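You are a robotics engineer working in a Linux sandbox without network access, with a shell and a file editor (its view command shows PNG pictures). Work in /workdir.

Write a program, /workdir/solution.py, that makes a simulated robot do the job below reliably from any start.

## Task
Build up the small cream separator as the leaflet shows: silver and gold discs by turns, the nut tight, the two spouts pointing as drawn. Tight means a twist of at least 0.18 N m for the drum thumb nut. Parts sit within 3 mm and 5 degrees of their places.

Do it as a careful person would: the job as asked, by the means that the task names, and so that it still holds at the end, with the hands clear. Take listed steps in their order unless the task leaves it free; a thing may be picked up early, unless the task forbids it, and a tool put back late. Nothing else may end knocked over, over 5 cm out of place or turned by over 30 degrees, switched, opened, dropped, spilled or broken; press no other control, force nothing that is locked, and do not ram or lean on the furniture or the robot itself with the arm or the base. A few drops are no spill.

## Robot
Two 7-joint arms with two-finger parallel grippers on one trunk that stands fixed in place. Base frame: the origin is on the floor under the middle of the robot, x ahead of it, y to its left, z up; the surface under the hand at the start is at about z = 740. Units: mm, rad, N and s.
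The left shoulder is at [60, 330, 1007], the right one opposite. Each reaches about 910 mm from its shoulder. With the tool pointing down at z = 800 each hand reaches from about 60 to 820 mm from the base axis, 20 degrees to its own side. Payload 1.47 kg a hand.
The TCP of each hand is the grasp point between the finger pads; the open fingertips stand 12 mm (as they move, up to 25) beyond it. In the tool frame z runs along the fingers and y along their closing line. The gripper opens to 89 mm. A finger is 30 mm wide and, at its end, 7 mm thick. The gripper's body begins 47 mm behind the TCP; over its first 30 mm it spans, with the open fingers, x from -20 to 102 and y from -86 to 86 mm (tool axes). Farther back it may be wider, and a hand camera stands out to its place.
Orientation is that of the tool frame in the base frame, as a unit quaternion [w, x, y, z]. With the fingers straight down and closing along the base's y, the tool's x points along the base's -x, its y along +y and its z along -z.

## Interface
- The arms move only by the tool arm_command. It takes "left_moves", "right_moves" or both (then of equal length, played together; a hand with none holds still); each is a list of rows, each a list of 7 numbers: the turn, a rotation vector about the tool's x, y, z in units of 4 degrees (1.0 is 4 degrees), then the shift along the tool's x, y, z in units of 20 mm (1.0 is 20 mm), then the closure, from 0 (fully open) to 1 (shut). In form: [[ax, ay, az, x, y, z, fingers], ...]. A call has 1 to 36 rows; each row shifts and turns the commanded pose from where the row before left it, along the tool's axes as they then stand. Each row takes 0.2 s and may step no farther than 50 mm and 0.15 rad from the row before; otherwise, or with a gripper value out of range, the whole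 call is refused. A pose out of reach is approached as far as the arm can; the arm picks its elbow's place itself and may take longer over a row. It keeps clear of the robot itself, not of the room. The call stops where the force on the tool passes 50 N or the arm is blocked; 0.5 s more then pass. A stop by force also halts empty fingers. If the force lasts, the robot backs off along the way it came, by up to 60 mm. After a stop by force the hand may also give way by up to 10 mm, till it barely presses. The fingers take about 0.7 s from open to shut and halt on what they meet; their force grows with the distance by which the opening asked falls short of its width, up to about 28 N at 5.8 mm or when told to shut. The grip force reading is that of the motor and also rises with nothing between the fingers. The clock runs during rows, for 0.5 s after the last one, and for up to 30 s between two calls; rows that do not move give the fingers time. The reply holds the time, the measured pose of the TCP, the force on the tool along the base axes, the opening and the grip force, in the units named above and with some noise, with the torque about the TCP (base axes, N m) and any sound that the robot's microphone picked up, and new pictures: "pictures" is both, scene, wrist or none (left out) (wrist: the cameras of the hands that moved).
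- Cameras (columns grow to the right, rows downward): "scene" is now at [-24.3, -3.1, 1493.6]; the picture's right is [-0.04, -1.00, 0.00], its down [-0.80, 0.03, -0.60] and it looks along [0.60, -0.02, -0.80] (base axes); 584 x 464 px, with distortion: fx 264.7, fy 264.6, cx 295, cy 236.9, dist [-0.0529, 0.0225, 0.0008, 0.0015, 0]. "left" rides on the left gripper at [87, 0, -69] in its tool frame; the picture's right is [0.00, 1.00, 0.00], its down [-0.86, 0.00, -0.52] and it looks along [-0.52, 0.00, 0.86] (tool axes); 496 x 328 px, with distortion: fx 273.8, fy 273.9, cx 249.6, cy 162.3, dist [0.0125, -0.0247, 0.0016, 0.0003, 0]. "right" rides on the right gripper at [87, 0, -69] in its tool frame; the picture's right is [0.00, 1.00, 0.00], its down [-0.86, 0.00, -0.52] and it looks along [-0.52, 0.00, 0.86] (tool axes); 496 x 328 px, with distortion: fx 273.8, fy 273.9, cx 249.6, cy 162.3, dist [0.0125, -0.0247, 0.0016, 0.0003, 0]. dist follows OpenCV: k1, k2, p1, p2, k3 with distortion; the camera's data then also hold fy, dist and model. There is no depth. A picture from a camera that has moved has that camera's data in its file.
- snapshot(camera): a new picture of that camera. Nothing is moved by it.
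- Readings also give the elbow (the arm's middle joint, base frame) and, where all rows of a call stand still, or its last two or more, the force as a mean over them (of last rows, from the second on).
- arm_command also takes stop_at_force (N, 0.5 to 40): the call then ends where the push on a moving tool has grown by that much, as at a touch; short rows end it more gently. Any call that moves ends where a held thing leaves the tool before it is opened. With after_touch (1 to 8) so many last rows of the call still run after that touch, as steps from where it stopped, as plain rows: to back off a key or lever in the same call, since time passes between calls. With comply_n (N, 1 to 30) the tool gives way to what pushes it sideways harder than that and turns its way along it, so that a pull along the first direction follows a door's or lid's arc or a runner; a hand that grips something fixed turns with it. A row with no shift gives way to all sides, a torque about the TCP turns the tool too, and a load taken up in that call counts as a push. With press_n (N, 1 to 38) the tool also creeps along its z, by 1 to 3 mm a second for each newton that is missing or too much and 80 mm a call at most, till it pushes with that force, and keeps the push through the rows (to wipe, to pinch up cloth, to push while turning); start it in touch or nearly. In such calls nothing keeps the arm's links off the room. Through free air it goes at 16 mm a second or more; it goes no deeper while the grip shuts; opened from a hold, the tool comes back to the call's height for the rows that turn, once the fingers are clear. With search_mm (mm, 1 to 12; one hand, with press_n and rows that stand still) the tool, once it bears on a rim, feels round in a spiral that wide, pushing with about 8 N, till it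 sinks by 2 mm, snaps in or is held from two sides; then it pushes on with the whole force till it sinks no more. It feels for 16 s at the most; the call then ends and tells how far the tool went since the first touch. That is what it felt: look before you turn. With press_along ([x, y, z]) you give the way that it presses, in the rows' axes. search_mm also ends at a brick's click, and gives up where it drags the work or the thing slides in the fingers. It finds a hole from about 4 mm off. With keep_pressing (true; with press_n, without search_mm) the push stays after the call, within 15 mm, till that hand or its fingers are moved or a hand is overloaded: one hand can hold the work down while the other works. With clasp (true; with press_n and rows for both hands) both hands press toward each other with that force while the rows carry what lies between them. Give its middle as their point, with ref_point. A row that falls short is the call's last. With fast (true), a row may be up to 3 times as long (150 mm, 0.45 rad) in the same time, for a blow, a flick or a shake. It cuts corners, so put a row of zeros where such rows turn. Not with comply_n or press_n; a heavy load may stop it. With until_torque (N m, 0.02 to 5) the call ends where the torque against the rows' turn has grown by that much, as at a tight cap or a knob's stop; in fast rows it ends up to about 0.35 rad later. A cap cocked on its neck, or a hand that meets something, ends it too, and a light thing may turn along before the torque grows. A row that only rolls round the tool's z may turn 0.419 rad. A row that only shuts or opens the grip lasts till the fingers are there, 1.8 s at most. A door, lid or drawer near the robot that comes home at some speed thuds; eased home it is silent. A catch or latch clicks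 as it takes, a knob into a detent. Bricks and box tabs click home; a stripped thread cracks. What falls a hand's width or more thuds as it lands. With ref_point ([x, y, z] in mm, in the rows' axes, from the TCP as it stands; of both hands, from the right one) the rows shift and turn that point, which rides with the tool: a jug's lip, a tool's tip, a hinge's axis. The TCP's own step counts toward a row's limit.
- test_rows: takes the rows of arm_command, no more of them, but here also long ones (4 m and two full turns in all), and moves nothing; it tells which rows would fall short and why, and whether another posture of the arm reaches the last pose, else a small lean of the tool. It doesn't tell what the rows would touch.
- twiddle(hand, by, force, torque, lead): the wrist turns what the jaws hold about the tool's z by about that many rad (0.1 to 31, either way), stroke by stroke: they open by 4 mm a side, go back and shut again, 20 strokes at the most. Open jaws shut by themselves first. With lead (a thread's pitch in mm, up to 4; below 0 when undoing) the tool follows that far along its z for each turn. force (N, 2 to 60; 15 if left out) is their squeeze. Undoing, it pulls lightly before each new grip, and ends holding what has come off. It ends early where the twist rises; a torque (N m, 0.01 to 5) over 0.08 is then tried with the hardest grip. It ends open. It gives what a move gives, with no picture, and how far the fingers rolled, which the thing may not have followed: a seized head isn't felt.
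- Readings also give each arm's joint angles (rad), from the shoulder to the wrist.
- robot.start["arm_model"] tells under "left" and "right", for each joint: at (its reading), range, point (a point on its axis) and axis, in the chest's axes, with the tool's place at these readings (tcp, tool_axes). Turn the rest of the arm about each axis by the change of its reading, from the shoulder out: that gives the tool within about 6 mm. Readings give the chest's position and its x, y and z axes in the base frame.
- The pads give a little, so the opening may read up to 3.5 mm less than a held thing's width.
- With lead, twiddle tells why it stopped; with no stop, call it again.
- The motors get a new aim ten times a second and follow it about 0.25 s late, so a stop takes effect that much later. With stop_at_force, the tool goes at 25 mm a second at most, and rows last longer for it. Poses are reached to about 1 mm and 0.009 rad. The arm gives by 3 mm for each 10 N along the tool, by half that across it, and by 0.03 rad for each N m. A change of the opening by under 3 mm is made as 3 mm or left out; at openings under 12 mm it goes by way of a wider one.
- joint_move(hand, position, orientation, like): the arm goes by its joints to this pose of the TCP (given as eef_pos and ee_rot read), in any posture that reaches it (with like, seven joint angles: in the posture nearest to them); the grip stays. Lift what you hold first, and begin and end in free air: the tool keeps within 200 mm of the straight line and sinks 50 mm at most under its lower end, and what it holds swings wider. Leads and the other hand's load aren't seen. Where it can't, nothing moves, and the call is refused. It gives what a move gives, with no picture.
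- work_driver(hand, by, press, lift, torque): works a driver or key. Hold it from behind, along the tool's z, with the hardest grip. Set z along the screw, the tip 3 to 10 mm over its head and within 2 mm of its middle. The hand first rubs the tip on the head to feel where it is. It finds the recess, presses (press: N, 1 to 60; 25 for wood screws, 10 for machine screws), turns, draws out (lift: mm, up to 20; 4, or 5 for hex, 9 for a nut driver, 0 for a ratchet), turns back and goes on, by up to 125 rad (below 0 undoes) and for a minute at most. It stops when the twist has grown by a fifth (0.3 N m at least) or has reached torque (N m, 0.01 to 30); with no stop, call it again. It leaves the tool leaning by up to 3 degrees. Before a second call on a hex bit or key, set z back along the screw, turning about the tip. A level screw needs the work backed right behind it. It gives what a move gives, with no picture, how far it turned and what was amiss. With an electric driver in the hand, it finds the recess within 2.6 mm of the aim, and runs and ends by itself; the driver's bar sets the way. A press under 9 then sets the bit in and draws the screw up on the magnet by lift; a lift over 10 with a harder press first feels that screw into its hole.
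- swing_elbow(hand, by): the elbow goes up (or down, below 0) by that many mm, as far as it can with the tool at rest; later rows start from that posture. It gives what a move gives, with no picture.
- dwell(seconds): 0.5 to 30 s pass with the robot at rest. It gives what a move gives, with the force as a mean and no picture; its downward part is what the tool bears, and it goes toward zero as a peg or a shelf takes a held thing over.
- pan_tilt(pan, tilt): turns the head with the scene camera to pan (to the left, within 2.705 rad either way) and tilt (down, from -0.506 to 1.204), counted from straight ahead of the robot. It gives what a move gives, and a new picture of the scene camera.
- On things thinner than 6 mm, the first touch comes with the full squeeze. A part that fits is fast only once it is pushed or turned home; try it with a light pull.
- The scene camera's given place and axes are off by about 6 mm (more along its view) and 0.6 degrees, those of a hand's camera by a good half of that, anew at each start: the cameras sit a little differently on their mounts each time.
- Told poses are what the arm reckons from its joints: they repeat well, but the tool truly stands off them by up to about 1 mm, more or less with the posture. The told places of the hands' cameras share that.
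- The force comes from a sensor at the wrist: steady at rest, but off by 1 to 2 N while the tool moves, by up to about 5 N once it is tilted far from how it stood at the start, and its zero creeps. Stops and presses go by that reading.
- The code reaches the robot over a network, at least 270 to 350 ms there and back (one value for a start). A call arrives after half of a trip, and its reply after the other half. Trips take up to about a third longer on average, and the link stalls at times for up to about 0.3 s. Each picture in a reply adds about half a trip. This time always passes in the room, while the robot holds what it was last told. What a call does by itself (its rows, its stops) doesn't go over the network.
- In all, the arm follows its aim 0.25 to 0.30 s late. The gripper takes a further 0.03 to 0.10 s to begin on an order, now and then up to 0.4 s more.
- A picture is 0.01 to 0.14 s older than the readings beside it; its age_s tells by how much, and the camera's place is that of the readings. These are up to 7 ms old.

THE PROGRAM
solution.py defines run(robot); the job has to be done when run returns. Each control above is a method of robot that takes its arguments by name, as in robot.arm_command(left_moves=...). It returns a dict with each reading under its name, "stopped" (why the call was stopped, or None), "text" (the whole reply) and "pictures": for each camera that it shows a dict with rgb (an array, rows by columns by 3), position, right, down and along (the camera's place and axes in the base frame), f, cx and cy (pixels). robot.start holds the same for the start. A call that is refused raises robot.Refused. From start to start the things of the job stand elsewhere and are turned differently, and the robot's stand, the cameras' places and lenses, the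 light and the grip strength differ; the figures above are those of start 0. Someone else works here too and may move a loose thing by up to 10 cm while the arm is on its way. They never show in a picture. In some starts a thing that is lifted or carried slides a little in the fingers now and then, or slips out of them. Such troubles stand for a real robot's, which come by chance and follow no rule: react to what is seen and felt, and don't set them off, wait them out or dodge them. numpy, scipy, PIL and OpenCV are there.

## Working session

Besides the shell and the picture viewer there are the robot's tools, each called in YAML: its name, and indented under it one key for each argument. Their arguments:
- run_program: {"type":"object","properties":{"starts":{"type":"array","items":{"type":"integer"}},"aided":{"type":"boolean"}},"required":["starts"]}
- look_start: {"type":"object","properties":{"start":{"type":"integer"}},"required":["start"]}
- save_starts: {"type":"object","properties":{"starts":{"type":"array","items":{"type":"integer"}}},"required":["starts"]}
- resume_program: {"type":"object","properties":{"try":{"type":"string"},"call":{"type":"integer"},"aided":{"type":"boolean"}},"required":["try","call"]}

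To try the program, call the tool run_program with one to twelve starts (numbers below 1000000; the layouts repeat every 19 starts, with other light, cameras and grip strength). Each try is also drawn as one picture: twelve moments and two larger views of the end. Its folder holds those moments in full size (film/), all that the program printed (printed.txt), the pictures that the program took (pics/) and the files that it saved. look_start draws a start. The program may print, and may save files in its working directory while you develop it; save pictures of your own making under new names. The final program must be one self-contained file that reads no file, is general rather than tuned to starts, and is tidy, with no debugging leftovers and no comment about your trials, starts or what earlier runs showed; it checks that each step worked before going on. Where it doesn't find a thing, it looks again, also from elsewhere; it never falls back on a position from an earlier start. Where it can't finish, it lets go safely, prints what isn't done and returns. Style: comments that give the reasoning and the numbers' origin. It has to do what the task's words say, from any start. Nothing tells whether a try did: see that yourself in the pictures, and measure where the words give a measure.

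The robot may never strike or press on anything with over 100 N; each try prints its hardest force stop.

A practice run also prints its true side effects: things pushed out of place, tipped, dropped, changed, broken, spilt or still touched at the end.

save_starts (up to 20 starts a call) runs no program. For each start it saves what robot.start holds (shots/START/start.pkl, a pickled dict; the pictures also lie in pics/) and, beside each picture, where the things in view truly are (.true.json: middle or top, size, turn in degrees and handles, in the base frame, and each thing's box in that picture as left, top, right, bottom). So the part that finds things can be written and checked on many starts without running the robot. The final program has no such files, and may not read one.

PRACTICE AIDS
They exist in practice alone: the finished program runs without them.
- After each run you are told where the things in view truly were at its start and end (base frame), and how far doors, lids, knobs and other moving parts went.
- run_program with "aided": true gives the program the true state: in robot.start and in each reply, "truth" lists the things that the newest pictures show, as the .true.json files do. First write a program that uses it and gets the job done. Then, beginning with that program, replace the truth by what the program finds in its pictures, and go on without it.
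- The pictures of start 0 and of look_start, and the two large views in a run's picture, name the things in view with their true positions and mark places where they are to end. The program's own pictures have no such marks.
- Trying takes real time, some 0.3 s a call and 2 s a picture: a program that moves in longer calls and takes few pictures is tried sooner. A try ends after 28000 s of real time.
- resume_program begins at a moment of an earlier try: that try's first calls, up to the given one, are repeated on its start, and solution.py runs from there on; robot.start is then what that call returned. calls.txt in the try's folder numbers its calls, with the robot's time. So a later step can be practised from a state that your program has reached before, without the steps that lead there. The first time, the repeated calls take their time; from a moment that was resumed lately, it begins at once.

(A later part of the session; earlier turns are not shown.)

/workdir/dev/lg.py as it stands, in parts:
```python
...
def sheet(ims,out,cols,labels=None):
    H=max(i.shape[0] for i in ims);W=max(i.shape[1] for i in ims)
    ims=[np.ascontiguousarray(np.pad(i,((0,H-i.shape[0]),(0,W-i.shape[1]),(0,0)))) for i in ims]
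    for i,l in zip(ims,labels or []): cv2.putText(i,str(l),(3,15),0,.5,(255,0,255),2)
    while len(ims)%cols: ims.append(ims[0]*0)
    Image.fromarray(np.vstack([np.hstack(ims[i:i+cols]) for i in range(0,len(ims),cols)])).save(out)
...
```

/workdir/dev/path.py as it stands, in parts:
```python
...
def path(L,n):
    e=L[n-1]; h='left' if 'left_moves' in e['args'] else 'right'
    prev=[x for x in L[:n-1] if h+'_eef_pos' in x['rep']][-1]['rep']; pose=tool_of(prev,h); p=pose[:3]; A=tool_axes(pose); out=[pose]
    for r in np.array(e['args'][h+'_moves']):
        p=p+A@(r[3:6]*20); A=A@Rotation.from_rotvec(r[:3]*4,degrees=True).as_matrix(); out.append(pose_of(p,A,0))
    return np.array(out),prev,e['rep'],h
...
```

run_program:
  starts: [100,101,102,103,104,105,106,107,108,109,110,111]

```text
start 100: the program ran to its end; ended at 1019 s after 291 calls; force stops 0; side effects: none; picture: runs/042_start100/film.png
truly, at the start (base frame, mm): drum base middle [423.0, -84.0, 779.0], turned -87.0 degrees; cone disc middle [558.0, 109.0, 771.0], turned -96.0 degrees; cone disc middle [479.0, 205.0, 771.0], turned -96.0 degrees; cone disc middle [462.0, 30.0, 771.0], turned -96.0 degrees; cone disc middle [549.0, 21.0, 771.0], turned -96.0 degrees; cone disc middle [470.0, 118.0, 771.0], turned -96.0 degrees; top disc middle [567.0, 196.0, 775.0], turned -96.0 degrees; drum hood middle [448.0, -221.0, 770.0], turned -5.0 degrees; milk spout middle [465.0, -398.0, 759.0], turned -51.0 degrees; cream spout middle [690.0, -317.0, 759.0], turned -73.0 degrees; float chamber middle [501.0, -635.0, 762.0], turned 64.0 degrees; float middle [710.0, -473.0, 752.0], turned 58.0 degrees; milk tank middle [758.0, 204.0, 794.0], turned 126.0 degrees; drum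 thumb nut middle [784.0, -68.0, 746.0], turned 78.0 degrees; peg board middle [514.0, 113.0, 760.0], turned -96.0 degrees
truly, at the end (base frame, mm): milk spout middle [578.0, -126.0, 863.0], turned 135.0 degrees; cream spout middle [577.0, -173.0, 893.0], turned -135.0 degrees; float chamber middle [600.0, -150.0, 926.0], turned 108.0 degrees; milk tank middle [600.0, -150.0, 995.0], turned 95.0 degrees
truly, parts that move: separator stand crank turns from 0 (shut) to 360 (open) degrees: 0 at the start, 0 to 0 on the way, 0 at the end
Trouble: the right hand stopped short (stopped in row 8 (right hand): the held thing left the tool; the commanded pose is now the measured one).
The separator is built up.

start 101: the program ran to its end; ended at 885 s after 243 calls; force stops 0; side effects: none; picture: runs/042_start101/film.png
truly, at the start (base frame, mm): drum base middle [415.0, -105.0, 779.0], turned 53.0 degrees; cone disc middle [478.0, 151.0, 771.0], turned -88.0 degrees; cone disc middle [387.0, 235.0, 771.0], turned -88.0 degrees; cone disc middle [393.0, 60.0, 771.0], turned -88.0 degrees; cone disc middle [481.0, 63.0, 771.0], turned -88.0 degrees; cone disc middle [390.0, 148.0, 771.0], turned -88.0 degrees; top disc middle [475.0, 239.0, 775.0], turned -88.0 degrees; drum hood middle [662.0, -196.0, 770.0], turned 165.0 degrees; milk spout middle [406.0, -332.0, 759.0], turned 116.0 degrees; cream spout middle [624.0, -361.0, 759.0], turned 143.0 degrees; float chamber middle [534.0, -673.0, 762.0], turned 8.0 degrees; float middle [629.0, -553.0, 752.0], turned -118.0 degrees; milk tank middle [751.0, 137.0, 794.0], turned -84.0 degrees; drum thumb nut middle [542.0, -35.0, 746.0], turned 168.0 degrees; peg board middle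 [434.0, 149.0, 760.0], turned -88.0 degrees; separator stand crank middle [652.0, -150.0, 781.0], turned to 0.0 degrees (shut 0.0, open 360.0)
truly, at the end (base frame, mm): milk spout middle [528.0, -126.0, 863.0], turned 135.0 degrees; cream spout middle [527.0, -173.0, 893.0], turned -135.0 degrees; float chamber middle [550.0, -150.0, 926.0], turned 55.0 degrees; milk tank middle [551.0, -150.0, 995.0], turned -113.0 degrees
truly, parts that move: separator stand crank turns from 0 (shut) to 360 (open) degrees: 0 at the start, 0 to 0 on the way, 0 at the end
The separator is built up.

start 102: the program ran to its end; ended at 859 s after 236 calls; force stops 0; side effects: none; picture: runs/042_start102/film.png
truly, at the start (base frame, mm): drum base middle [455.0, 27.0, 779.0], turned -25.0 degrees; cone disc middle [596.0, 250.0, 771.0], turned -98.0 degrees; cone disc middle [521.0, 350.0, 771.0], turned -98.0 degrees; cone disc middle [497.0, 175.0, 771.0], turned -98.0 degrees; cone disc middle [584.0, 163.0, 771.0], turned -98.0 degrees; cone disc middle [509.0, 262.0, 771.0], turned -98.0 degrees; top disc middle [608.0, 338.0, 775.0], turned -98.0 degrees; drum hood middle [474.0, -125.0, 770.0], turned -48.0 degrees; milk spout middle [511.0, -291.0, 759.0], turned -104.0 degrees; cream spout middle [714.0, -236.0, 759.0], turned -94.0 degrees; float chamber middle [459.0, -501.0, 762.0], turned 144.0 degrees; float middle [619.0, -446.0, 752.0], turned -145.0 degrees; milk tank middle [778.0, -13.0, 794.0], turned 27.0 degrees; drum thumb nut middle [576.0, 1.0, 746.0], turned 107.0 degrees; peg board middle [553.0, 256.0, 760.0], turned -98.0 degrees
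truly, at the end (base frame, mm): drum base middle [599.0, -100.0, 874.0], turned -1.0 degrees; cone disc middle [600.0, -100.0, 864.0], turned -113.0 degrees; cone disc middle [600.0, -100.0, 869.0], turned -100.0 degrees; cone disc middle [599.0, -100.0, 854.0], turned -124.0 degrees; cone disc middle [600.0, -100.0, 859.0], turned -113.0 degrees; top disc middle [599.0, -100.0, 883.0], turned -140.0 degrees; drum hood middle [599.0, -100.0, 873.0], turned -82.0 degrees; milk spout middle [577.0, -77.0, 863.0], turned 136.0 degrees; cream spout middle [578.0, -123.0, 893.0], turned -134.0 degrees; float chamber middle [599.0, -101.0, 926.0], turned -179.0 degrees; milk tank middle [600.0, -100.0, 995.0], turned 26.0 degrees; drum thumb nut middle [599.0, -100.0, 910.0], turned 161.0 degrees
truly, parts that move: separator stand crank turns from 0 (shut) to 360 (open) degrees: 0 at the start, 0 to 0 on the way, 0 at the end
The separator is built up.

start 103: the program ran to its end; ended at 867 s after 242 calls; force stops 0; side effects: none; picture: runs/042_start103/film.png
truly, at the start (base frame, mm): drum base middle [734.0, -29.0, 779.0], turned 73.0 degrees; cone disc middle [505.0, 100.0, 771.0], turned -92.0 degrees; cone disc middle [420.0, 191.0, 771.0], turned -92.0 degrees; cone disc middle [414.0, 15.0, 771.0], turned -92.0 degrees; cone disc middle [502.0, 12.0, 771.0], turned -92.0 degrees; cone disc middle [417.0, 103.0, 771.0], turned -92.0 degrees; top disc middle [508.0, 188.0, 775.0], turned -92.0 degrees; drum hood middle [486.0, -93.0, 770.0], turned 38.0 degrees; milk spout middle [517.0, -273.0, 759.0], turned -67.0 degrees; cream spout middle [709.0, -299.0, 759.0], turned -114.0 degrees; float chamber middle [532.0,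 -549.0, 762.0], turned -162.0 degrees; float middle [723.0, -524.0, 752.0], turned 165.0 degrees; milk tank middle [715.0, 322.0, 794.0], turned -180.0 degrees; drum thumb nut middle [607.0, 30.0, 746.0], turned 74.0 degrees; peg board middle [461.0, 101.0, 760.0], turned -92.0 degrees; separator stand crank middle [702.0, -100.0, 781.0], turned to 0.0 degrees (shut 0.0, open 360.0)
truly, at the end (base frame, mm): milk spout middle [577.0, -77.0, 863.0], turned 135.0 degrees; cream spout middle [577.0, -123.0, 893.0], turned -135.0 degrees; float chamber middle [600.0, -100.0, 926.0], turned -124.0 degrees; milk tank middle [600.0, -101.0, 995.0], turned 142.0 degrees
truly, parts that move: separator stand crank turns from 0 (shut) to 360 (open) degrees: 0 at the start, 0 to 0 on the way, 0 at the end
The separator is built up.

start 104: the program ran to its end; ended at 1211 s after 335 calls; force stops 0; side effects: none; picture: runs/042_start104/film.png
truly, at the start (base frame, mm): drum base middle [485.0, 8.0, 779.0], turned -147.0 degrees; cone disc middle [572.0, 209.0, 771.0], turned -85.0 degrees; cone disc middle [477.0, 289.0, 771.0], turned -85.0 degrees; cone disc middle [492.0, 114.0, 771.0], turned -85.0 degrees; cone disc middle [580.0, 121.0, 771.0], turned -85.0 degrees; cone disc middle [485.0, 201.0, 771.0], turned -85.0 degrees; top disc middle [565.0, 296.0, 775.0], turned -85.0 degrees; drum hood middle [512.0, -120.0, 770.0], turned 153.0 degrees; milk spout middle [531.0, -309.0, 759.0], turned 165.0 degrees; cream spout middle [753.0, -320.0, 759.0], turned 131.0 degrees; float chamber middle [611.0, -558.0, 762.0], turned 67.0 degrees; float middle [758.0, -508.0, 752.0], turned -11.0 degrees; milk tank middle [730.0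, 226.0, 794.0], turned 89.0 degrees; drum thumb nut middle [565.0, -9.0, 746.0], turned 171.0 degrees; peg board middle [529.0, 205.0, 760.0], turned -85.0 degrees
truly, at the end (base frame, mm): milk spout middle [627.0, -77.0, 863.0], turned 135.0 degrees; cream spout middle [627.0, -123.0, 893.0], turned -135.0 degrees; float chamber middle [650.0, -100.0, 926.0], turned 73.0 degrees; milk tank middle [651.0, -101.0, 995.0], turned 71.0 degrees
truly, parts that move: separator stand crank turns from 0 (shut) to 360 (open) degrees: 0 at the start, 0 to 0 on the way, 0 at the end
Trouble: the right hand stopped short (stopped in row 12 (right hand): the held thing left the tool; the commanded pose is now the measured one).
Trouble: the left hand stopped short (stopped in row 17 (left hand): the held thing left the tool; the commanded pose is now the measured one).
Trouble: the right hand stopped short (stopped in row 5 (right hand): the held thing left the tool; the commanded pose is now the measured one).
Trouble: the right hand stopped short (stopped in row 7 (right hand): the held thing left the tool; the commanded pose is now the measured one).
The separator is built up.

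start 105: the program ran to its end; ended at 883 s after 254 calls; force stops 0; side effects: none; picture: runs/042_start105/film.png
truly, at the start (base frame, mm): drum base middle [380.0, -14.0, 779.0], turned -18.0 degrees; cone disc middle [473.0, 194.0, 771.0], turned -93.0 degrees; cone disc middle [390.0, 287.0, 771.0], turned -93.0 degrees; cone disc middle [380.0, 111.0, 771.0], turned -93.0 degrees; cone disc middle [468.0, 106.0, 771.0], turned -93.0 degrees; cone disc middle [385.0, 199.0, 771.0], turned -93.0 degrees; top disc middle [478.0, 281.0, 775.0], turned -93.0 degrees; drum hood middle [379.0, -141.0, 770.0], turned -19.0 degrees; milk spout middle [389.0, -303.0, 759.0], turned 77.0 degrees; cream spout middle [557.0, -358.0, 759.0], turned 96.0 degrees; float chamber middle [541.0, -562.0, 762.0], turned -152.0 degrees; float middle [706.0, -70.0, 752.0], turned 78.0 degrees; milk tank middle [736.0, 130.0, 794.0], turned 76.0 degrees; drum thumb nut middle [568.0, -169.0, 746.0], turned -50.0 degrees; peg board middle [429.0, 196.0, 760.0], turned -93.0 degrees; separator stand crank middle [602.0, -100.0, 781.0], turned to 0.0 degrees (shut 0.0, open 360.0)
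truly, at the end (base frame, mm): milk spout middle [477.0, -77.0, 863.0], turned 134.0 degrees; cream spout middle [477.0, -123.0, 893.0], turned -134.0 degrees; float chamber middle [501.0, -100.0, 926.0], turned -109.0 degrees; milk tank middle [500.0, -100.0, 995.0], turned 48.0 degrees
truly, parts that move: separator stand crank turns from 0 (shut) to 360 (open) degrees: 0 at the start, 0 to 0 on the way, 0 at the end
The separator is built up.

start 106: the program ran to its end; ended at 1566 s after 368 calls; force stops 0; side effects: none; picture: runs/042_start106/film.png
truly, at the start (base frame, mm): drum base middle [354.0, -27.0, 779.0], turned -128.0 degrees; cone disc middle [363.0, 280.0, 771.0], turned -80.0 degrees; cone disc middle [261.0, 351.0, 771.0], turned -80.0 degrees; cone disc middle [292.0, 178.0, 771.0], turned -80.0 degrees; cone disc middle [379.0, 193.0, 771.0], turned -80.0 degrees; cone disc middle [277.0, 264.0, 771.0], turned -80.0 degrees; top disc middle [347.0, 366.0, 775.0], turned -80.0 degrees; drum hood middle [518.0, 136.0, 770.0], turned 128.0 degrees; milk spout middle [278.0, -221.0, 759.0], turned -104.0 degrees; cream spout middle [476.0, -241.0, 759.0], turned 13.0 degrees; float chamber middle [342.0, -487.0, 762.0], turned -9.0 degrees; float middle [567.0, -444.0, 752.0], turned 133.0 degrees; milk tank middle [694.0, 203.0, 794.0], turned -98.0 degrees; drum thumb nut middle [388.0, 57.0, 746.0], turned -107.0 degrees; peg board middle [320.0, 272.0, 760.0], turned -80.0 degrees; separator stand crank middle [552.0, -50.0, 781.0], turned to 0.0 degrees (shut 0.0, open 360.0)
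truly, at the end (base frame, mm): milk spout middle [428.0, -27.0, 863.0], turned 135.0 degrees; cream spout middle [427.0, -73.0, 893.0], turned -135.0 degrees; float chamber middle [450.0, -50.0, 926.0], turned 25.0 degrees; milk tank middle [451.0, -50.0, 995.0], turned -131.0 degrees; peg board middle [320.0, 272.0, 760.0], turned -80.0 degrees
truly, parts that move: separator stand crank turns from 0 (shut) to 360 (open) degrees: 0 at the start, 0 to 0 on the way, 0 at the end
Trouble: the left hand stopped short (stopped in row 13 (left hand): the held thing left the tool; the commanded pose is now the measured one).
Trouble: the drum hood was not found.
Trouble: the milk tank is not where it was.
Trouble: the thumb nut has gone from under the hand.
The separator is built up.

start 107: the program ran to its end; ended at 886 s after 251 calls; force stops 0; side effects: none; picture: runs/042_start107/film.png
truly, at the start (base frame, mm): drum base middle [621.0, 2.0, 779.0], turned 51.0 degrees; cone disc middle [452.0, 216.0, 771.0], turned -89.0 degrees; cone disc middle [362.0, 302.0, 771.0], turned -89.0 degrees; cone disc middle [365.0, 126.0, 771.0], turned -89.0 degrees; cone disc middle [453.0, 128.0, 771.0], turned -89.0 degrees; cone disc middle [364.0, 214.0, 771.0], turned -89.0 degrees; top disc middle [450.0, 304.0, 775.0], turned -89.0 degrees; drum hood middle [433.0, -62.0, 770.0], turned 151.0 degrees; milk spout middle [405.0, -304.0, 759.0], turned 162.0 degrees; cream spout middle [580.0, -308.0, 759.0], turned -90.0 degrees; float chamber middle [499.0, -514.0, 762.0], turned 107.0 degrees; float middle [711.0, -324.0, 752.0], turned 47.0 degrees; milk tank middle [654.0, 276.0, 794.0], turned 84.0 degrees; drum thumb nut middle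 [586.0, 127.0, 746.0], turned -172.0 degrees; peg board middle [408.0, 215.0, 760.0], turned -89.0 degrees; separator stand crank middle [652.0, -100.0, 781.0], turned to 0.0 degrees (shut 0.0, open 360.0)
truly, at the end (base frame, mm): milk spout middle [527.0, -77.0, 863.0], turned 136.0 degrees; cream spout middle [527.0, -123.0, 893.0], turned -136.0 degrees; float chamber middle [551.0, -100.0, 926.0], turned 143.0 degrees; milk tank middle [550.0, -101.0, 995.0], turned 47.0 degrees
truly, parts that move: separator stand crank turns from 0 (shut) to 360 (open) degrees: 0 at the start, 0 to 0 on the way, 0 at the end
The separator is built up.

start 108: the program ran to its end; ended at 955 s after 256 calls; force stops 0; side effects: none; picture: runs/042_start108/film.png
truly, at the start (base frame, mm): drum base middle [413.0, -23.0, 779.0], turned 8.0 degrees; cone disc middle [408.0, 198.0, 771.0], turned -85.0 degrees; cone disc middle [312.0, 277.0, 771.0], turned -85.0 degrees; cone disc middle [329.0, 102.0, 771.0], turned -85.0 degrees; cone disc middle [417.0, 110.0, 771.0], turned -85.0 degrees; cone disc middle [321.0, 189.0, 771.0], turned -85.0 degrees; top disc middle [400.0, 285.0, 775.0], turned -85.0 degrees; drum hood middle [315.0, -121.0, 770.0], turned 82.0 degrees; milk spout middle [368.0, -289.0, 759.0], turned 116.0 degrees; cream spout middle [574.0, -265.0, 759.0], turned -9.0 degrees; float chamber middle [368.0, -519.0, 762.0], turned 112.0 degrees; float middle [579.0, -467.0, 752.0], turned 90.0 degrees; milk tank middle [757.0, 141.0, 794.0], turned 114.0 degrees; drum thumb nut middle [389.0, -106.0, 746.0], turned -157.0 degrees; separator stand crank middle [602.0, -100.0, 781.0], turned to 0.0 degrees (shut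 0.0, open 360.0); peg board middle [365.0, 194.0, 760.0], turned -85.0 degrees
truly, at the end (base frame, mm): milk spout middle [478.0, -76.0, 863.0], turned 134.0 degrees; cream spout middle [478.0, -122.0, 893.0], turned -136.0 degrees; float chamber middle [500.0, -99.0, 926.0], turned 171.0 degrees; milk tank middle [500.0, -100.0, 995.0], turned 85.0 degrees
truly, parts that move: separator stand crank turns from 0 (shut) to 360 (open) degrees: 0 at the start, 0 to 0 on the way, 0 at the end
Trouble: the right hand stopped short (stopped in row 5 (right hand): the held thing left the tool; the commanded pose is now the measured one).
The separator is built up.

start 109: the program ran to its end; ended at 871 s after 247 calls; force stops 0; side effects: none; picture: runs/042_start109/film.png
truly, at the start (base frame, mm): drum base middle [496.0, -34.0, 779.0], turned -114.0 degrees; cone disc middle [560.0, 170.0, 771.0], turned -84.0 degrees; cone disc middle [464.0, 249.0, 771.0], turned -84.0 degrees; cone disc middle [482.0, 74.0, 771.0], turned -84.0 degrees; cone disc middle [570.0, 83.0, 771.0], turned -84.0 degrees; cone disc middle [473.0, 161.0, 771.0], turned -84.0 degrees; top disc middle [551.0, 258.0, 775.0], turned -84.0 degrees; drum hood middle [525.0, -190.0, 770.0], turned -3.0 degrees; milk spout middle [491.0, -368.0, 759.0], turned -93.0 degrees; cream spout middle [739.0, -304.0, 759.0], turned -103.0 degrees; float chamber middle [580.0, -559.0, 762.0], turned 172.0 degrees; float middle [602.0, -321.0, 752.0], turned 84.0 degrees; milk tank middle [791.0, 104.0, 794.0], turned -129.0 degrees; drum thumb nut middle [628.0, -11.0, 746.0], turned 91.0 degrees; peg board middle [517.0, 166.0, 760.0], turned -84.0 degrees
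truly, at the end (base frame, mm): milk spout middle [627.0, -126.0, 863.0], turned 135.0 degrees; cream spout middle [628.0, -174.0, 893.0], turned -134.0 degrees; float chamber middle [650.0, -150.0, 926.0], turned -158.0 degrees; milk tank middle [649.0, -151.0, 995.0], turned -131.0 degrees
truly, parts that move: separator stand crank turns from 0 (shut) to 360 (open) degrees: 0 at the start, 0 to 0 on the way, 0 at the end
Trouble: the milk tank is not where it was.
The separator is built up.

start 110: the program ran to its end; ended at 1704 s after 417 calls; force stops 0; side effects: none; picture: runs/042_start110/film.png
truly, at the start (base frame, mm): drum base middle [387.0, 71.0, 779.0], turned -7.0 degrees; cone disc middle [477.0, 270.0, 771.0], turned -94.0 degrees; cone disc middle [395.0, 364.0, 771.0], turned -94.0 degrees; cone disc middle [384.0, 188.0, 771.0], turned -94.0 degrees; cone disc middle [472.0, 182.0, 771.0], turned -94.0 degrees; cone disc middle [390.0, 276.0, 771.0], turned -94.0 degrees; top disc middle [483.0, 358.0, 775.0], turned -94.0 degrees; drum hood middle [420.0, -40.0, 770.0], turned -16.0 degrees; milk spout middle [448.0, -213.0, 759.0], turned -85.0 degrees; cream spout middle [634.0, -213.0, 759.0], turned -75.0 degrees; float chamber middle [500.0, -412.0, 762.0], turned 44.0 degrees; float middle [696.0, -393.0, 752.0], turned -65.0 degrees; milk tank middle [653.0, 187.0, 794.0], turned -32.0 degrees; drum thumb nut middle [470.0, 71.0, 746.0], turned 55.0 degrees; separator stand crank middle [652.0, 0.0, 781.0], turned to 0.0 degrees (shut 0.0, open 360.0); peg board middle [434.0, 273.0, 760.0], turned -94.0 degrees
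truly, at the end (base frame, mm): milk spout middle [527.0, 23.0, 863.0], turned 137.0 degrees; cream spout middle [528.0, -24.0, 893.0], turned -134.0 degrees; float chamber middle [550.0, -1.0, 926.0], turned 88.0 degrees; float middle [625.0, -202.0, 752.0], turned -1.0 degrees; milk tank middle [653.0, 187.0, 794.0], turned -32.0 degrees; drum thumb nut middle [550.0, 0.0, 910.0], turned 9.0 degrees; peg board middle [434.0, 273.0, 760.0], turned -94.0 degrees
truly, parts that move: separator stand crank turns from 0 (shut) to 360 (open) degrees: 0 at the start, 0 to 0 on the way, 0 at the end
Trouble: the right hand stopped short (stopped in row 5 (right hand): the held thing left the tool; the commanded pose is now the measured one).
Trouble: the right hand stopped short (stopped in row 13 (right hand): the held thing left the tool; the commanded pose is now the measured one).
Trouble: the float was not found.
Trouble: the float was not found.
Trouble: the float was not found.
Trouble: the float was not found.
Trouble: the float was not found.
Not done: float, milk tank.

start 111: the program ran to its end; ended at 901 s after 257 calls; force stops 0; side effects: none; picture: runs/042_start111/film.png
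truly, at the start (base frame, mm): drum base middle [378.0, 118.0, 779.0], turned 118.0 degrees; cone disc middle [458.0, 311.0, 771.0], turned -91.0 degrees; cone disc middle [372.0, 400.0, 771.0], turned -91.0 degrees; cone disc middle [369.0, 224.0, 771.0], turned -91.0 degrees; cone disc middle [457.0, 223.0, 771.0], turned -91.0 degrees; cone disc middle [370.0, 312.0, 771.0], turned -91.0 degrees; top disc middle [460.0, 399.0, 775.0], turned -91.0 degrees; drum hood middle [357.0, -44.0, 770.0], turned -29.0 degrees; milk spout middle [405.0, -220.0, 759.0], turned 159.0 degrees; cream spout middle [640.0, -218.0, 759.0], turned -100.0 degrees; float chamber middle [528.0, -427.0, 762.0], turned 27.0 degrees; float middle [664.0, -394.0, 752.0], turned -54.0 degrees; milk tank middle [642.0, 312.0, 794.0], turned 148.0 degrees; drum thumb nut middle [789.0, 63.0, 746.0], turned -122.0 degrees; peg board middle [414.0, 311.0, 760.0], turned -91.0 degrees; separator stand crank middle [652.0, 0.0, 781.0], turned to 0.0 degrees (shut 0.0, open 360.0)
truly, at the end (base frame, mm): milk spout middle [527.0, 23.0, 863.0], turned 135.0 degrees; cream spout middle [528.0, -22.0, 893.0], turned -135.0 degrees; float chamber middle [550.0, 0.0, 926.0], turned 71.0 degrees; milk tank middle [551.0, -1.0, 995.0], turned 116.0 degrees; peg board middle [414.0, 311.0, 760.0], turned -91.0 degrees
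truly, parts that move: separator stand crank turns from 0 (shut) to 360 (open) degrees: 0 at the start, 0 to 0 on the way, 0 at the end
The separator is built up.
```

View /workdir/runs/042_start110/film.png

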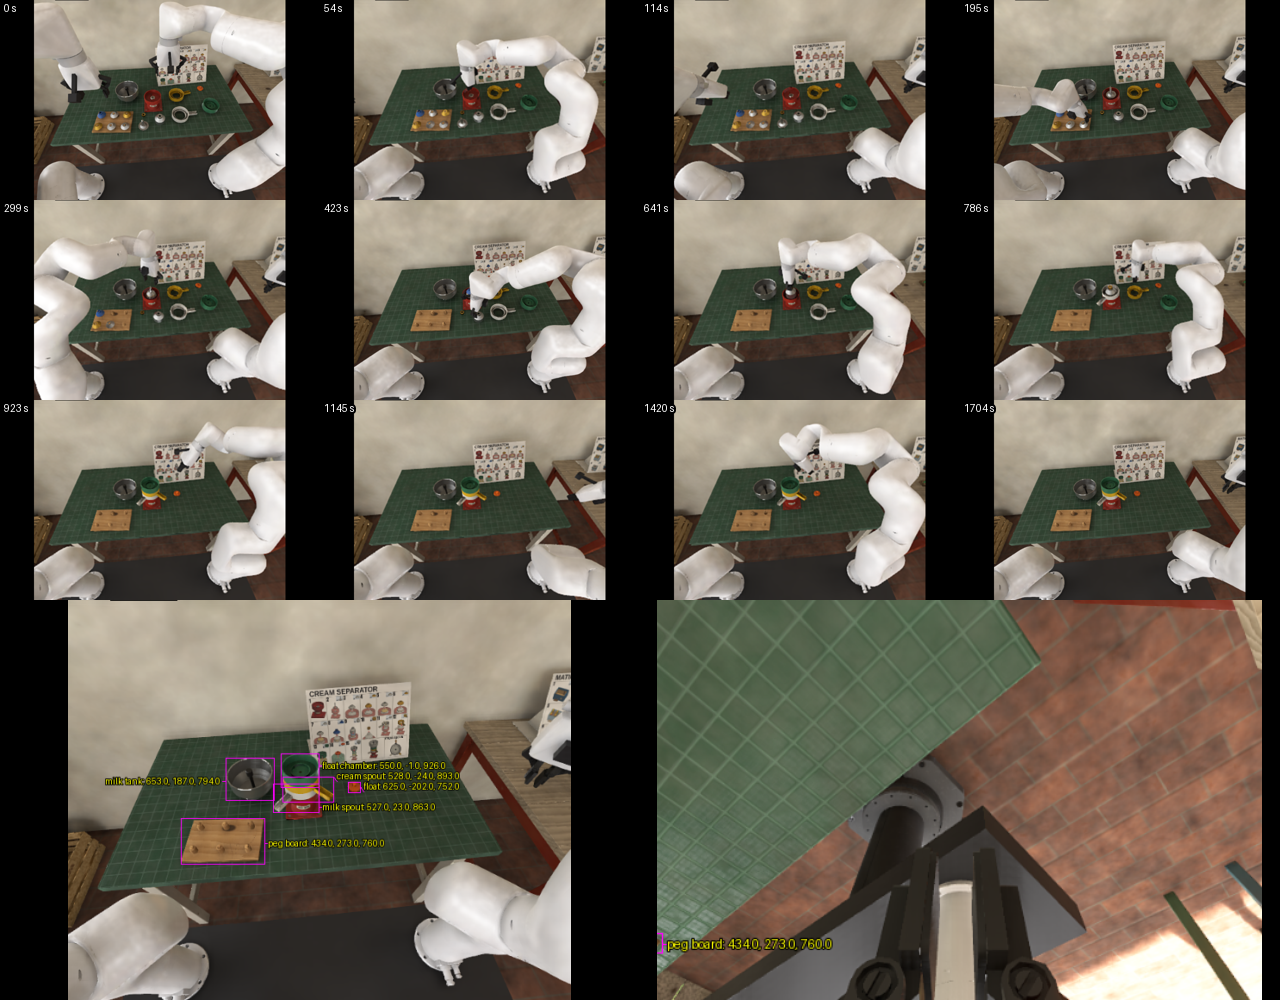

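```bash
cd /workdir/runs/042_start110; ls; ls pics | wc -l; tail -n 150 calls.txt | cut -c1-200 | head -70; cat /workdir/dev/lg.py; cat /workdir/dev/hook.py; cat /workdir/dev/build.py
```

```text
calls.txt
film
film.png
pics
printed.txt
solution.py
496
268 1022.3 s arm_command
269 1026.5 s arm_command
270 1031.3 s arm_command
271 1035.8 s arm_command
272 1039.6 s arm_command
273 1041.6 s joint_move
274 1043.0 s arm_command
275 1045.1 s arm_command
276 1049.0 s arm_command
277 1050.5 s joint_move
278 1055.3 s arm_command
279 1063.1 s arm_command
280 1071.3 s arm_command
281 1072.5 s arm_command
282 1085.9 s arm_command
283 1092.3 s arm_command
284 1097.5 s arm_command
285 1101.0 s arm_command
286 1104.8 s arm_command
287 1109.1 s arm_command
288 1113.4 s arm_command
289 1117.5 s arm_command
290 1123.3 s arm_command
291 1129.0 s arm_command
292 1135.1 s arm_command
293 1140.6 s arm_command
294 1145.2 s arm_command
295 1149.2 s arm_command
296 1154.7 s arm_command
297 1156.7 s joint_move
298 1162.2 s arm_command
299 1166.2 s arm_command
300 1170.5 s arm_command
301 1174.3 s arm_command
302 1180.6 s arm_command
303 1184.5 s arm_command
304 1188.8 s arm_command
305 1193.5 s arm_command
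306 1198.1 s arm_command
307 1201.8 s arm_command
308 1203.8 s joint_move
309 1205.3 s arm_command
310 1207.4 s arm_command
311 1211.3 s arm_command
312 1212.6 s joint_move
313 1217.4 s arm_command
314 1224.9 s arm_command
315 1233.2 s arm_command
316 1234.2 s arm_command
317 1248.8 s arm_command
318 1255.3 s arm_command
319 1260.4 s arm_command
320 1263.9 s arm_command
321 1267.7 s arm_command
322 1272.0 s arm_command
323 1276.4 s arm_command
324 1280.5 s arm_command
325 1286.5 s arm_command
326 1292.2 s arm_command
327 1298.3 s arm_command
328 1303.7 s arm_command
329 1308.4 s arm_command
330 1312.4 s arm_command
331 1317.8 s arm_command
332 1319.8 s joint_move
333 1325.3 s arm_command
334 1329.4 s arm_command
335 1333.8 s arm_command
336 1337.7 s arm_command
337 1343.9 s arm_command
import os; os.environ['OMP_NUM_THREADS']='1'; os.environ['OPENBLAS_NUM_THREADS']='1'
import pickle,glob,json,numpy as np,cv2
from PIL import Image
np.set_printoptions(precision=2,suppress=True,linewidth=200)
def rundir(r):
    r=str(r); a,_,b=r.partition(':'); return glob.glob(f'/workdir/runs/{int(a):03d}_start{b or "*"}')[0]
def load(r):
    L=pickle.load(open(rundir(r)+'/log.pkl','rb'))
    for e in L:
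        for p in e['rep']['pictures'].values(): p['rgb']=cv2.imdecode(p['rgb'],1)
    return L
def sheet(ims,out,cols,labels=None):
    H=max(i.shape[0] for i in ims);W=max(i.shape[1] for i in ims)
    ims=[np.ascontiguousarray(np.pad(i,((0,H-i.shape[0]),(0,W-i.shape[1]),(0,0)))) for i in ims]
    for i,l in zip(ims,labels or []): cv2.putText(i,str(l),(3,15),0,.5,(255,0,255),2)
    while len(ims)%cols: ims.append(ims[0]*0)
    Image.fromarray(np.vstack([np.hstack(ims[i:i+cols]) for i in range(0,len(ims),cols)])).save(out)
if __name__=='__main__':
    import sys
    # lg.py run sel scale cols [crop]
    L=load(sys.argv[1]); sel=sys.argv[2].split(','); sc=float(sys.argv[3]); cols=int(sys.argv[4])
    rng=[range(int(s.split('-')[0]),int(s.split('-')[1])+1) for s in sel if '-' in s]
    crop=[int(v) for v in sys.argv[5].split(',')] if len(sys.argv)>5 else None
    ims=[];lab=[]
    for e in L:
        if e['tag'] in sel or str(e['n']) in sel or any(e['n'] in r for r in rng):
            for c,p in e['rep']['pictures'].items():
                im=p['rgb']
                if crop: im=im[crop[1]:crop[3],crop[0]:crop[2]]
                ims.append(cv2.resize(im,None,fx=sc,fy=sc,interpolation=cv2.INTER_CUBIC if sc>=1 else cv2.INTER_AREA)); lab.append(f"{e['n']} {e['tag']}")
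    sheet(ims,'/workdir/tmp/a.png',cols,lab)


# ---- development wrapper ----
import pickle, traceback, time, random
LOG = []
TAG = [""]
DBG = open("dbg.txt", "w")
STATES = {}
JOB = []
INJECT = 0.0
STATE = None
PREP = []
#CONFIG
class Spy:
    def __init__(s, robot):
        s._r = robot; s.start = robot.start; s.Refused = robot.Refused; s.n = 0; s.done = set()
        s.rnd = random.Random(str(robot.start["right_eef_pos"]) + str(INJECT))
    def __getattr__(s, name):
        def f(**k):
            slip = False
            if INJECT and name == "arm_command" and TAG[0] == "hover":
                key = [a for a in k if a.endswith("_moves")][0]; job = JOB[0]; hand = job.hands[key[0] == "r"]
                if hand.load and len(job.room.stack) not in s.done:
                    s.done.add(len(job.room.stack))
                    if s.rnd.random() < INJECT:
                        rows = [list(r) for r in k[key][:s.rnd.randint(2, min(len(k[key]), 16))]]
                        rows[-1][6] = max(0, 1 - (hand.gap() + 8) / 89); slip = True
                        k = {key: rows}; dbg("INJECT", hand.load.kind, len(rows))
            r = getattr(s._r, name)(**k); s.n += 1
            if slip:
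                r = dict(r); r["stopped"] = "injected slip"; hand.opening = 89 * (1 - rows[-1][6])
            rec = {a: b for a, b in r.items() if a != "pictures"}
            rec["pictures"] = {c: {a: (cv2.imencode(".png", b)[1] if a == "rgb" else b) for a, b in p.items()} for c, p in (r.get("pictures") or {}).items()}
            LOG.append(dict(n=s.n, call=name, args=k, rep=rec, tag=TAG[0]))
            if "out of reach" in r["text"]:
                dbg("  SHORT", [l[:230] for l in r["text"].split("\n") if "out of reach" in l])
            odd = [l for l in r["text"].split("\n") if not l.startswith(("left", "right", "chest", "head pan", "time_s", "fingers rolled", "strokes", "picture", "taken")) and "as much as was asked" not in l]
            if odd: dbg("  TEXT", name, [l[:200] for l in odd])
            return r
        return f
def dbg(*a):
    print(f"[{len(LOG)}]", *[np.round(v, 2) if isinstance(v, (np.ndarray, float, np.floating)) else v for v in a], file=DBG, flush=True)
np.set_printoptions(suppress=True, linewidth=200)
def _b(b): return (b.kind, b.foot.tolist(), np.array(b.axes).tolist(), None if b.yaw is None else float(b.yaw))
def dump(job):
    r = job.room; L = lambda v: [np.array(x).tolist() for x in v]
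    return dict(mounts=L(h.mount for h in job.hands), centres=L(job.centres[h] for h in job.hands), stack=[_b(b) for b in r.stack], loose=[_b(b) for b in r.loose],
                pegs=L(r.pegs), leaflet=L(r.leaflet), ground=L(job.ground), hints=L(job.hints), fallen=sorted(job.fallen), tight=job.nut_tight,
                bearer=job.bearer and job.bearer.name, start={k: job.link.robot.start[k] for k in ("chest position", "chest axes", "arm_model")},
                last={k: v for k, v in job.link.last.items() if k.startswith(("left_", "right_"))}, opening=[h.opening for h in job.hands])
def restore(robot, s):
    robot.start = {**s["last"], **robot.start, **s["start"]}
    job = Job(robot); r = job.room; A = lambda v: [np.array(x) for x in v]; B = lambda v: [Body(k, f, np.array(a), y) for k, f, a, y in v]
    for h, m, c, o in zip(job.hands, A(s["mounts"]), A(s["centres"]), s["opening"]): h.mount = m; job.centres[h] = c; h.opening = o
    r.stack, r.loose, r.pegs, r.leaflet, job.fallen = B(s["stack"]), B(s["loose"]), A(s["pegs"]), tuple(A(s["leaflet"])), set(s["fallen"]) if isinstance(s.get("fallen"), list) else set()
    job.ground, job.hints, job.nut_tight = A(s["ground"]), A(s["hints"]), s["tight"]
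    job.bearer = {h.name: h for h in job.hands}.get(s["bearer"])
    return job
_install, _init = Job.install, Job.__init__
def install(self, kind, seat):
    STATES[len(LOG)] = dump(self); _install(self, kind, seat)
def init(self, robot):
    _init(self, robot); JOB[:] = [self]
Job.install, Job.__init__ = install, init
_run = run
Grip.rolls = False
def prep(job, kind, lean, end, up, nth=0):
    """take a part with this lean, and let it go with the lean `end` at a free place"""
    body = [b for b in job.room.loose if b.kind == kind and b.tip_angle() < 1 and (kind not in ON_PEGS or b.foot[2] > 750)][nth]; grip = GRIPS[kind]; best = (np.inf,)
    P = job.room.free_places(body, job.ground, body.shape.radius + 45)[:60]
    for hand in job.hands:
        picks = grip.poses(body.foot, hand.outward(body.foot) + np.arange(-140.0, 141, 10), lean, 1)
        a = pose_costs(job.room, hand, picks, 65, grip.opening, [body], 1)
        spots = np.array([(*p[:2], TABLE + up, hand.outward(p) + t, end, 0) for p in P for t in range(-135, 136, 15)])
        b = pose_costs(job.room, hand, spots, 60, grip.opening, [Body(kind, P[0])], 3)
        best = min(best, (a.min() + b.min(), hand, picks[a.argmin()], spots[b.argmin()]), key=lambda v: v[0])
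    if len(best) < 2: dbg("no prep"); return
    _, hand, pick, spot = best
    t = Transfer(hand, grip, body, pick, Body(kind, np.r_[spot[:2], TABLE]), spot, 60, 0)
    job.grasp(t); job.stand_up(t); job.search()
_pts = Job.plan_to_stand
def pts(self, body, seat, least):
    t = _pts(self, body, seat, least)
    if t and PREP and t.grip is FLAT_GRIP: t.cost -= 1000
    return t
Job.plan_to_stand = pts
def _dev(robot):
    if STATE: job = restore(robot, STATE)
    else:
        job = Job(robot); job.persist(job.find_stand); job.persist(job.survey)
    if STATE: job.fallen.update(job.missing())
    for item in PREP: job.persist(prep, job, *item)
    for kind, seat in STEPS[len(job.room.stack) - 1:][:COUNT]:
        if not job.persist(job.install, kind, seat):
            dbg("GAVE UP", kind); print("gave up", kind)
            if kind not in ("silver", "gold", "top", "nut", "float"): break
            job.room.stack.append(job.target(None, kind, seat))
            while True:
                try: job.missing(); break
                except ValueError: job.room.loose.remove([b for b in job.room.loose if b.kind == kind][-1])
def run(robot):
    global print
    try:
        if INJECT:
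            import builtins
            print = lambda *a, **k: builtins.print(*a, **k) if k or not a[0].startswith("Trouble") else None
        (_dev if INJECT or STATE or PREP else _run)(Spy(robot))
    except Exception:
        dbg(traceback.format_exc()); print(traceback.format_exc()[-200:])
    finally:
        pickle.dump(LOG, open("log.pkl", "wb")); pickle.dump(STATES, open("states.pkl", "wb"))
        print("calls", len(LOG), "cpu", round(time.process_time(), 1))
# build.py [inject=P] [state=RUN:start:call] [count=N] [tries=N]
import sys,glob,ast,pickle
o=dict(a.split('=') for a in sys.argv[1:])
src=''.join(open(f).read() for f in sorted(glob.glob('/workdir/dev/p[0-9]_*.py')))
if 'final' in o:
    import re
    src=''.join(l for l in src.splitlines(True) if not re.match(r'\s*(if .*: )?(dbg\(|TAG\[0\])',l))
    assert 'dbg' not in src and 'TAG' not in src
    ast.parse(src); open('/workdir/solution.py','w').write(src); sys.exit()
cfg=f"INJECT = {o.get('inject',0)}\nCOUNT = {o.get('count',20)}\nTRIES = {o.get('tries','TRIES')}\n"
cfg+=f"PREP = {[[p.split(',')[0],*map(int,p.split(',')[1:])] for p in o['prep'].split(';')] if 'prep' in o else []}\n"
if 'state' in o:
    import numpy as np
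    r,s,c=o['state'].split(':'); d=glob.glob(f'/workdir/runs/{int(r):03d}_start{s}*')[0]
    S=pickle.load(open(d+'/states.pkl','rb'))
    def plain(v): return {k:plain(x) for k,x in v.items()} if isinstance(v,dict) else [plain(x) for x in v] if isinstance(v,(list,tuple)) else v.tolist() if hasattr(v,'tolist') else v
    if int(c) not in S: print('calls with state',list(S)); sys.exit(1)
    cfg+=f"STATE = {plain(S[int(c)])!r}\n"
src+=open('/workdir/dev/hook.py').read().replace('#CONFIG\n',cfg)
if 'exp' in o: src+=open('/workdir/dev/'+o['exp']).read()
ast.parse(src); open('/workdir/solution.py','w').write(src)
```

```bash
cd /workdir/runs/042_start110; ls pics | sed -n 1,8p; ls pics | grep png | awk -F_ '$1>=236 && $1<=275' | tr '\n' ' '; sed -n 225,268p calls.txt | tr '\n' ';'; f=$(ls pics/*.json | tail -1); cat $f
```

```text
000_left.json
000_left.png
000_right.json
000_right.png
000_scene.json
000_scene.png
004_scene.json
004_scene.png
236_right.png 237_right.png 243_right.png 244_right.png 246_scene.png 248_right.png 249_right.png 250_right.png 251_right.png 252_right.png 258_right.png 259_right.png 260_right.png 263_right.png 264_right.png 265_right.png 266_right.png 267_right.png 273_right.png 274_right.png 225 844.2 s arm_command;226 846.3 s arm_command;227 847.9 s arm_command;228 849.2 s arm_command;229 852.8 s arm_command;230 854.2 s arm_command;231 856.3 s arm_command;232 858.7 s arm_command;233 863.8 s arm_command;234 865.1 s arm_command;235 869.1 s arm_command;236 871.0 s arm_command;237 873.1 s arm_command;238 876.8 s arm_command;239 878.0 s joint_move;240 879.5 s arm_command;241 881.6 s arm_command;242 886.5 s arm_command;243 888.2 s joint_move;244 892.9 s arm_command;245 900.6 s arm_command;246 908.9 s arm_command;247 923.5 s arm_command;248 930.0 s arm_command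;249 935.1 s arm_command;250 939.0 s arm_command;251 942.7 s arm_command;252 947.1 s arm_command;253 951.5 s arm_command;254 955.4 s arm_command;255 961.4 s arm_command;256 967.1 s arm_command;257 973.1 s arm_command;258 978.6 s arm_command;259 983.3 s arm_command;260 987.2 s arm_command;261 992.6 s arm_command;262 994.5 s joint_move;263 1000.0 s arm_command;264 1004.0 s arm_command;265 1008.4 s arm_command;266 1012.2 s arm_command;267 1018.4 s arm_command;268 1022.3 s arm_command;{"position": [699.6, -512.3, 1098.8], "right": [-0.9691, -0.2468, -0.0015], "down": [-0.2468, 0.9691, 0.0054], "along": [0.0001, 0.0055, -1.0], "f": 273.8, "cx": 249.6, "cy": 162.3, "fy": 273.9, "dist": [0.0125, -0.0247, 0.0016, 0.0003, 0], "model": "radial", "age_s": 0.033}
```

```bash
cd /workdir/runs/042_start110; python3 - <<'E'
import sys; sys.path.insert(0,'/workdir/dev')
from lg import *
import glob
fs=[f for f in sorted(glob.glob('pics/*.png')) if 244<=int(f.split('/')[1][:3])<=285]
print(fs)
ims=[cv2.resize(np.array(Image.open(f).convert('RGB')),(372,246),interpolation=cv2.INTER_AREA) for f in fs[:24]]
sheet(ims,'/workdir/tmp/a.png',4,[f[5:] for f in fs[:24]])
E
```

```text
['pics/244_right.png', 'pics/246_scene.png', 'pics/248_right.png', 'pics/249_right.png', 'pics/250_right.png', 'pics/251_right.png', 'pics/252_right.png', 'pics/258_right.png', 'pics/259_right.png', 'pics/260_right.png', 'pics/263_right.png', 'pics/264_right.png', 'pics/265_right.png', 'pics/266_right.png', 'pics/267_right.png', 'pics/273_right.png', 'pics/274_right.png', 'pics/276_right.png', 'pics/277_right.png', 'pics/278_right.png', 'pics/280_right.png']
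```

View /workdir/tmp/a.png

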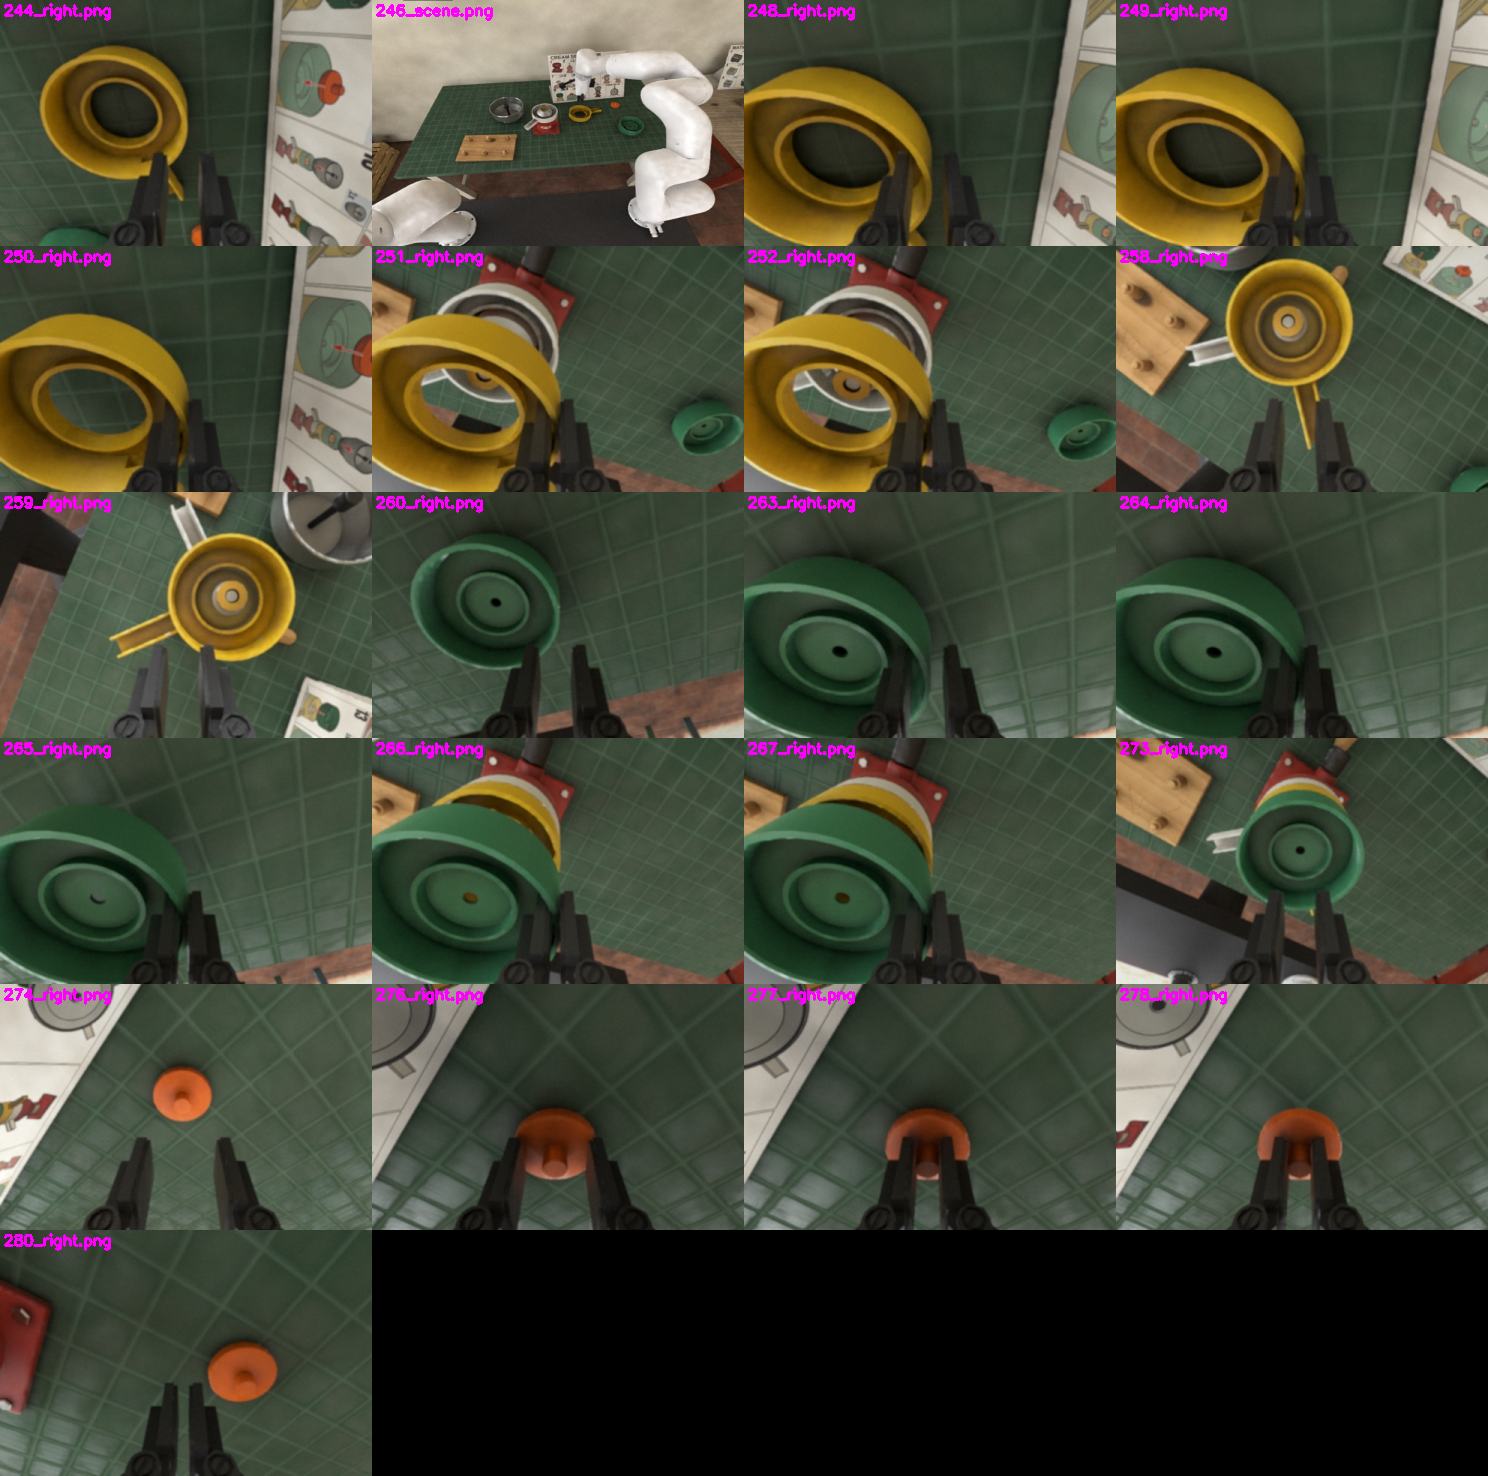

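```bash
cd /workdir/runs/042_start110; python3 - <<'E'
import sys; sys.path.insert(0,'/workdir/dev')
from lg import *
import glob
fs=[f for f in sorted(glob.glob('pics/*.png')) if 281<=int(f.split('/')[1][:3])<=335]
print(fs)
ims=[cv2.resize(np.array(Image.open(f).convert('RGB')),(372,246),interpolation=cv2.INTER_AREA) for f in fs[:20]]
sheet(ims,'/workdir/tmp/a.png',4,[f[5:] for f in fs[:20]])
E
```

```text
['pics/286_right.png', 'pics/287_right.png', 'pics/288_right.png', 'pics/289_right.png', 'pics/291_right.png', 'pics/293_left.png', 'pics/295_left.png', 'pics/296_left.png', 'pics/297_left.png', 'pics/299_right.png', 'pics/302_right.png', 'pics/303_right.png', 'pics/304_right.png', 'pics/307_left.png', 'pics/308_left.png', 'pics/309_left.png', 'pics/310_left.png', 'pics/312_right.png', 'pics/315_right.png', 'pics/316_right.png', 'pics/317_right.png', 'pics/323_right.png', 'pics/324_right.png', 'pics/326_right.png', 'pics/327_right.png', 'pics/329_right.png', 'pics/331_left.png', 'pics/333_left.png', 'pics/334_left.png', 'pics/335_left.png']
```

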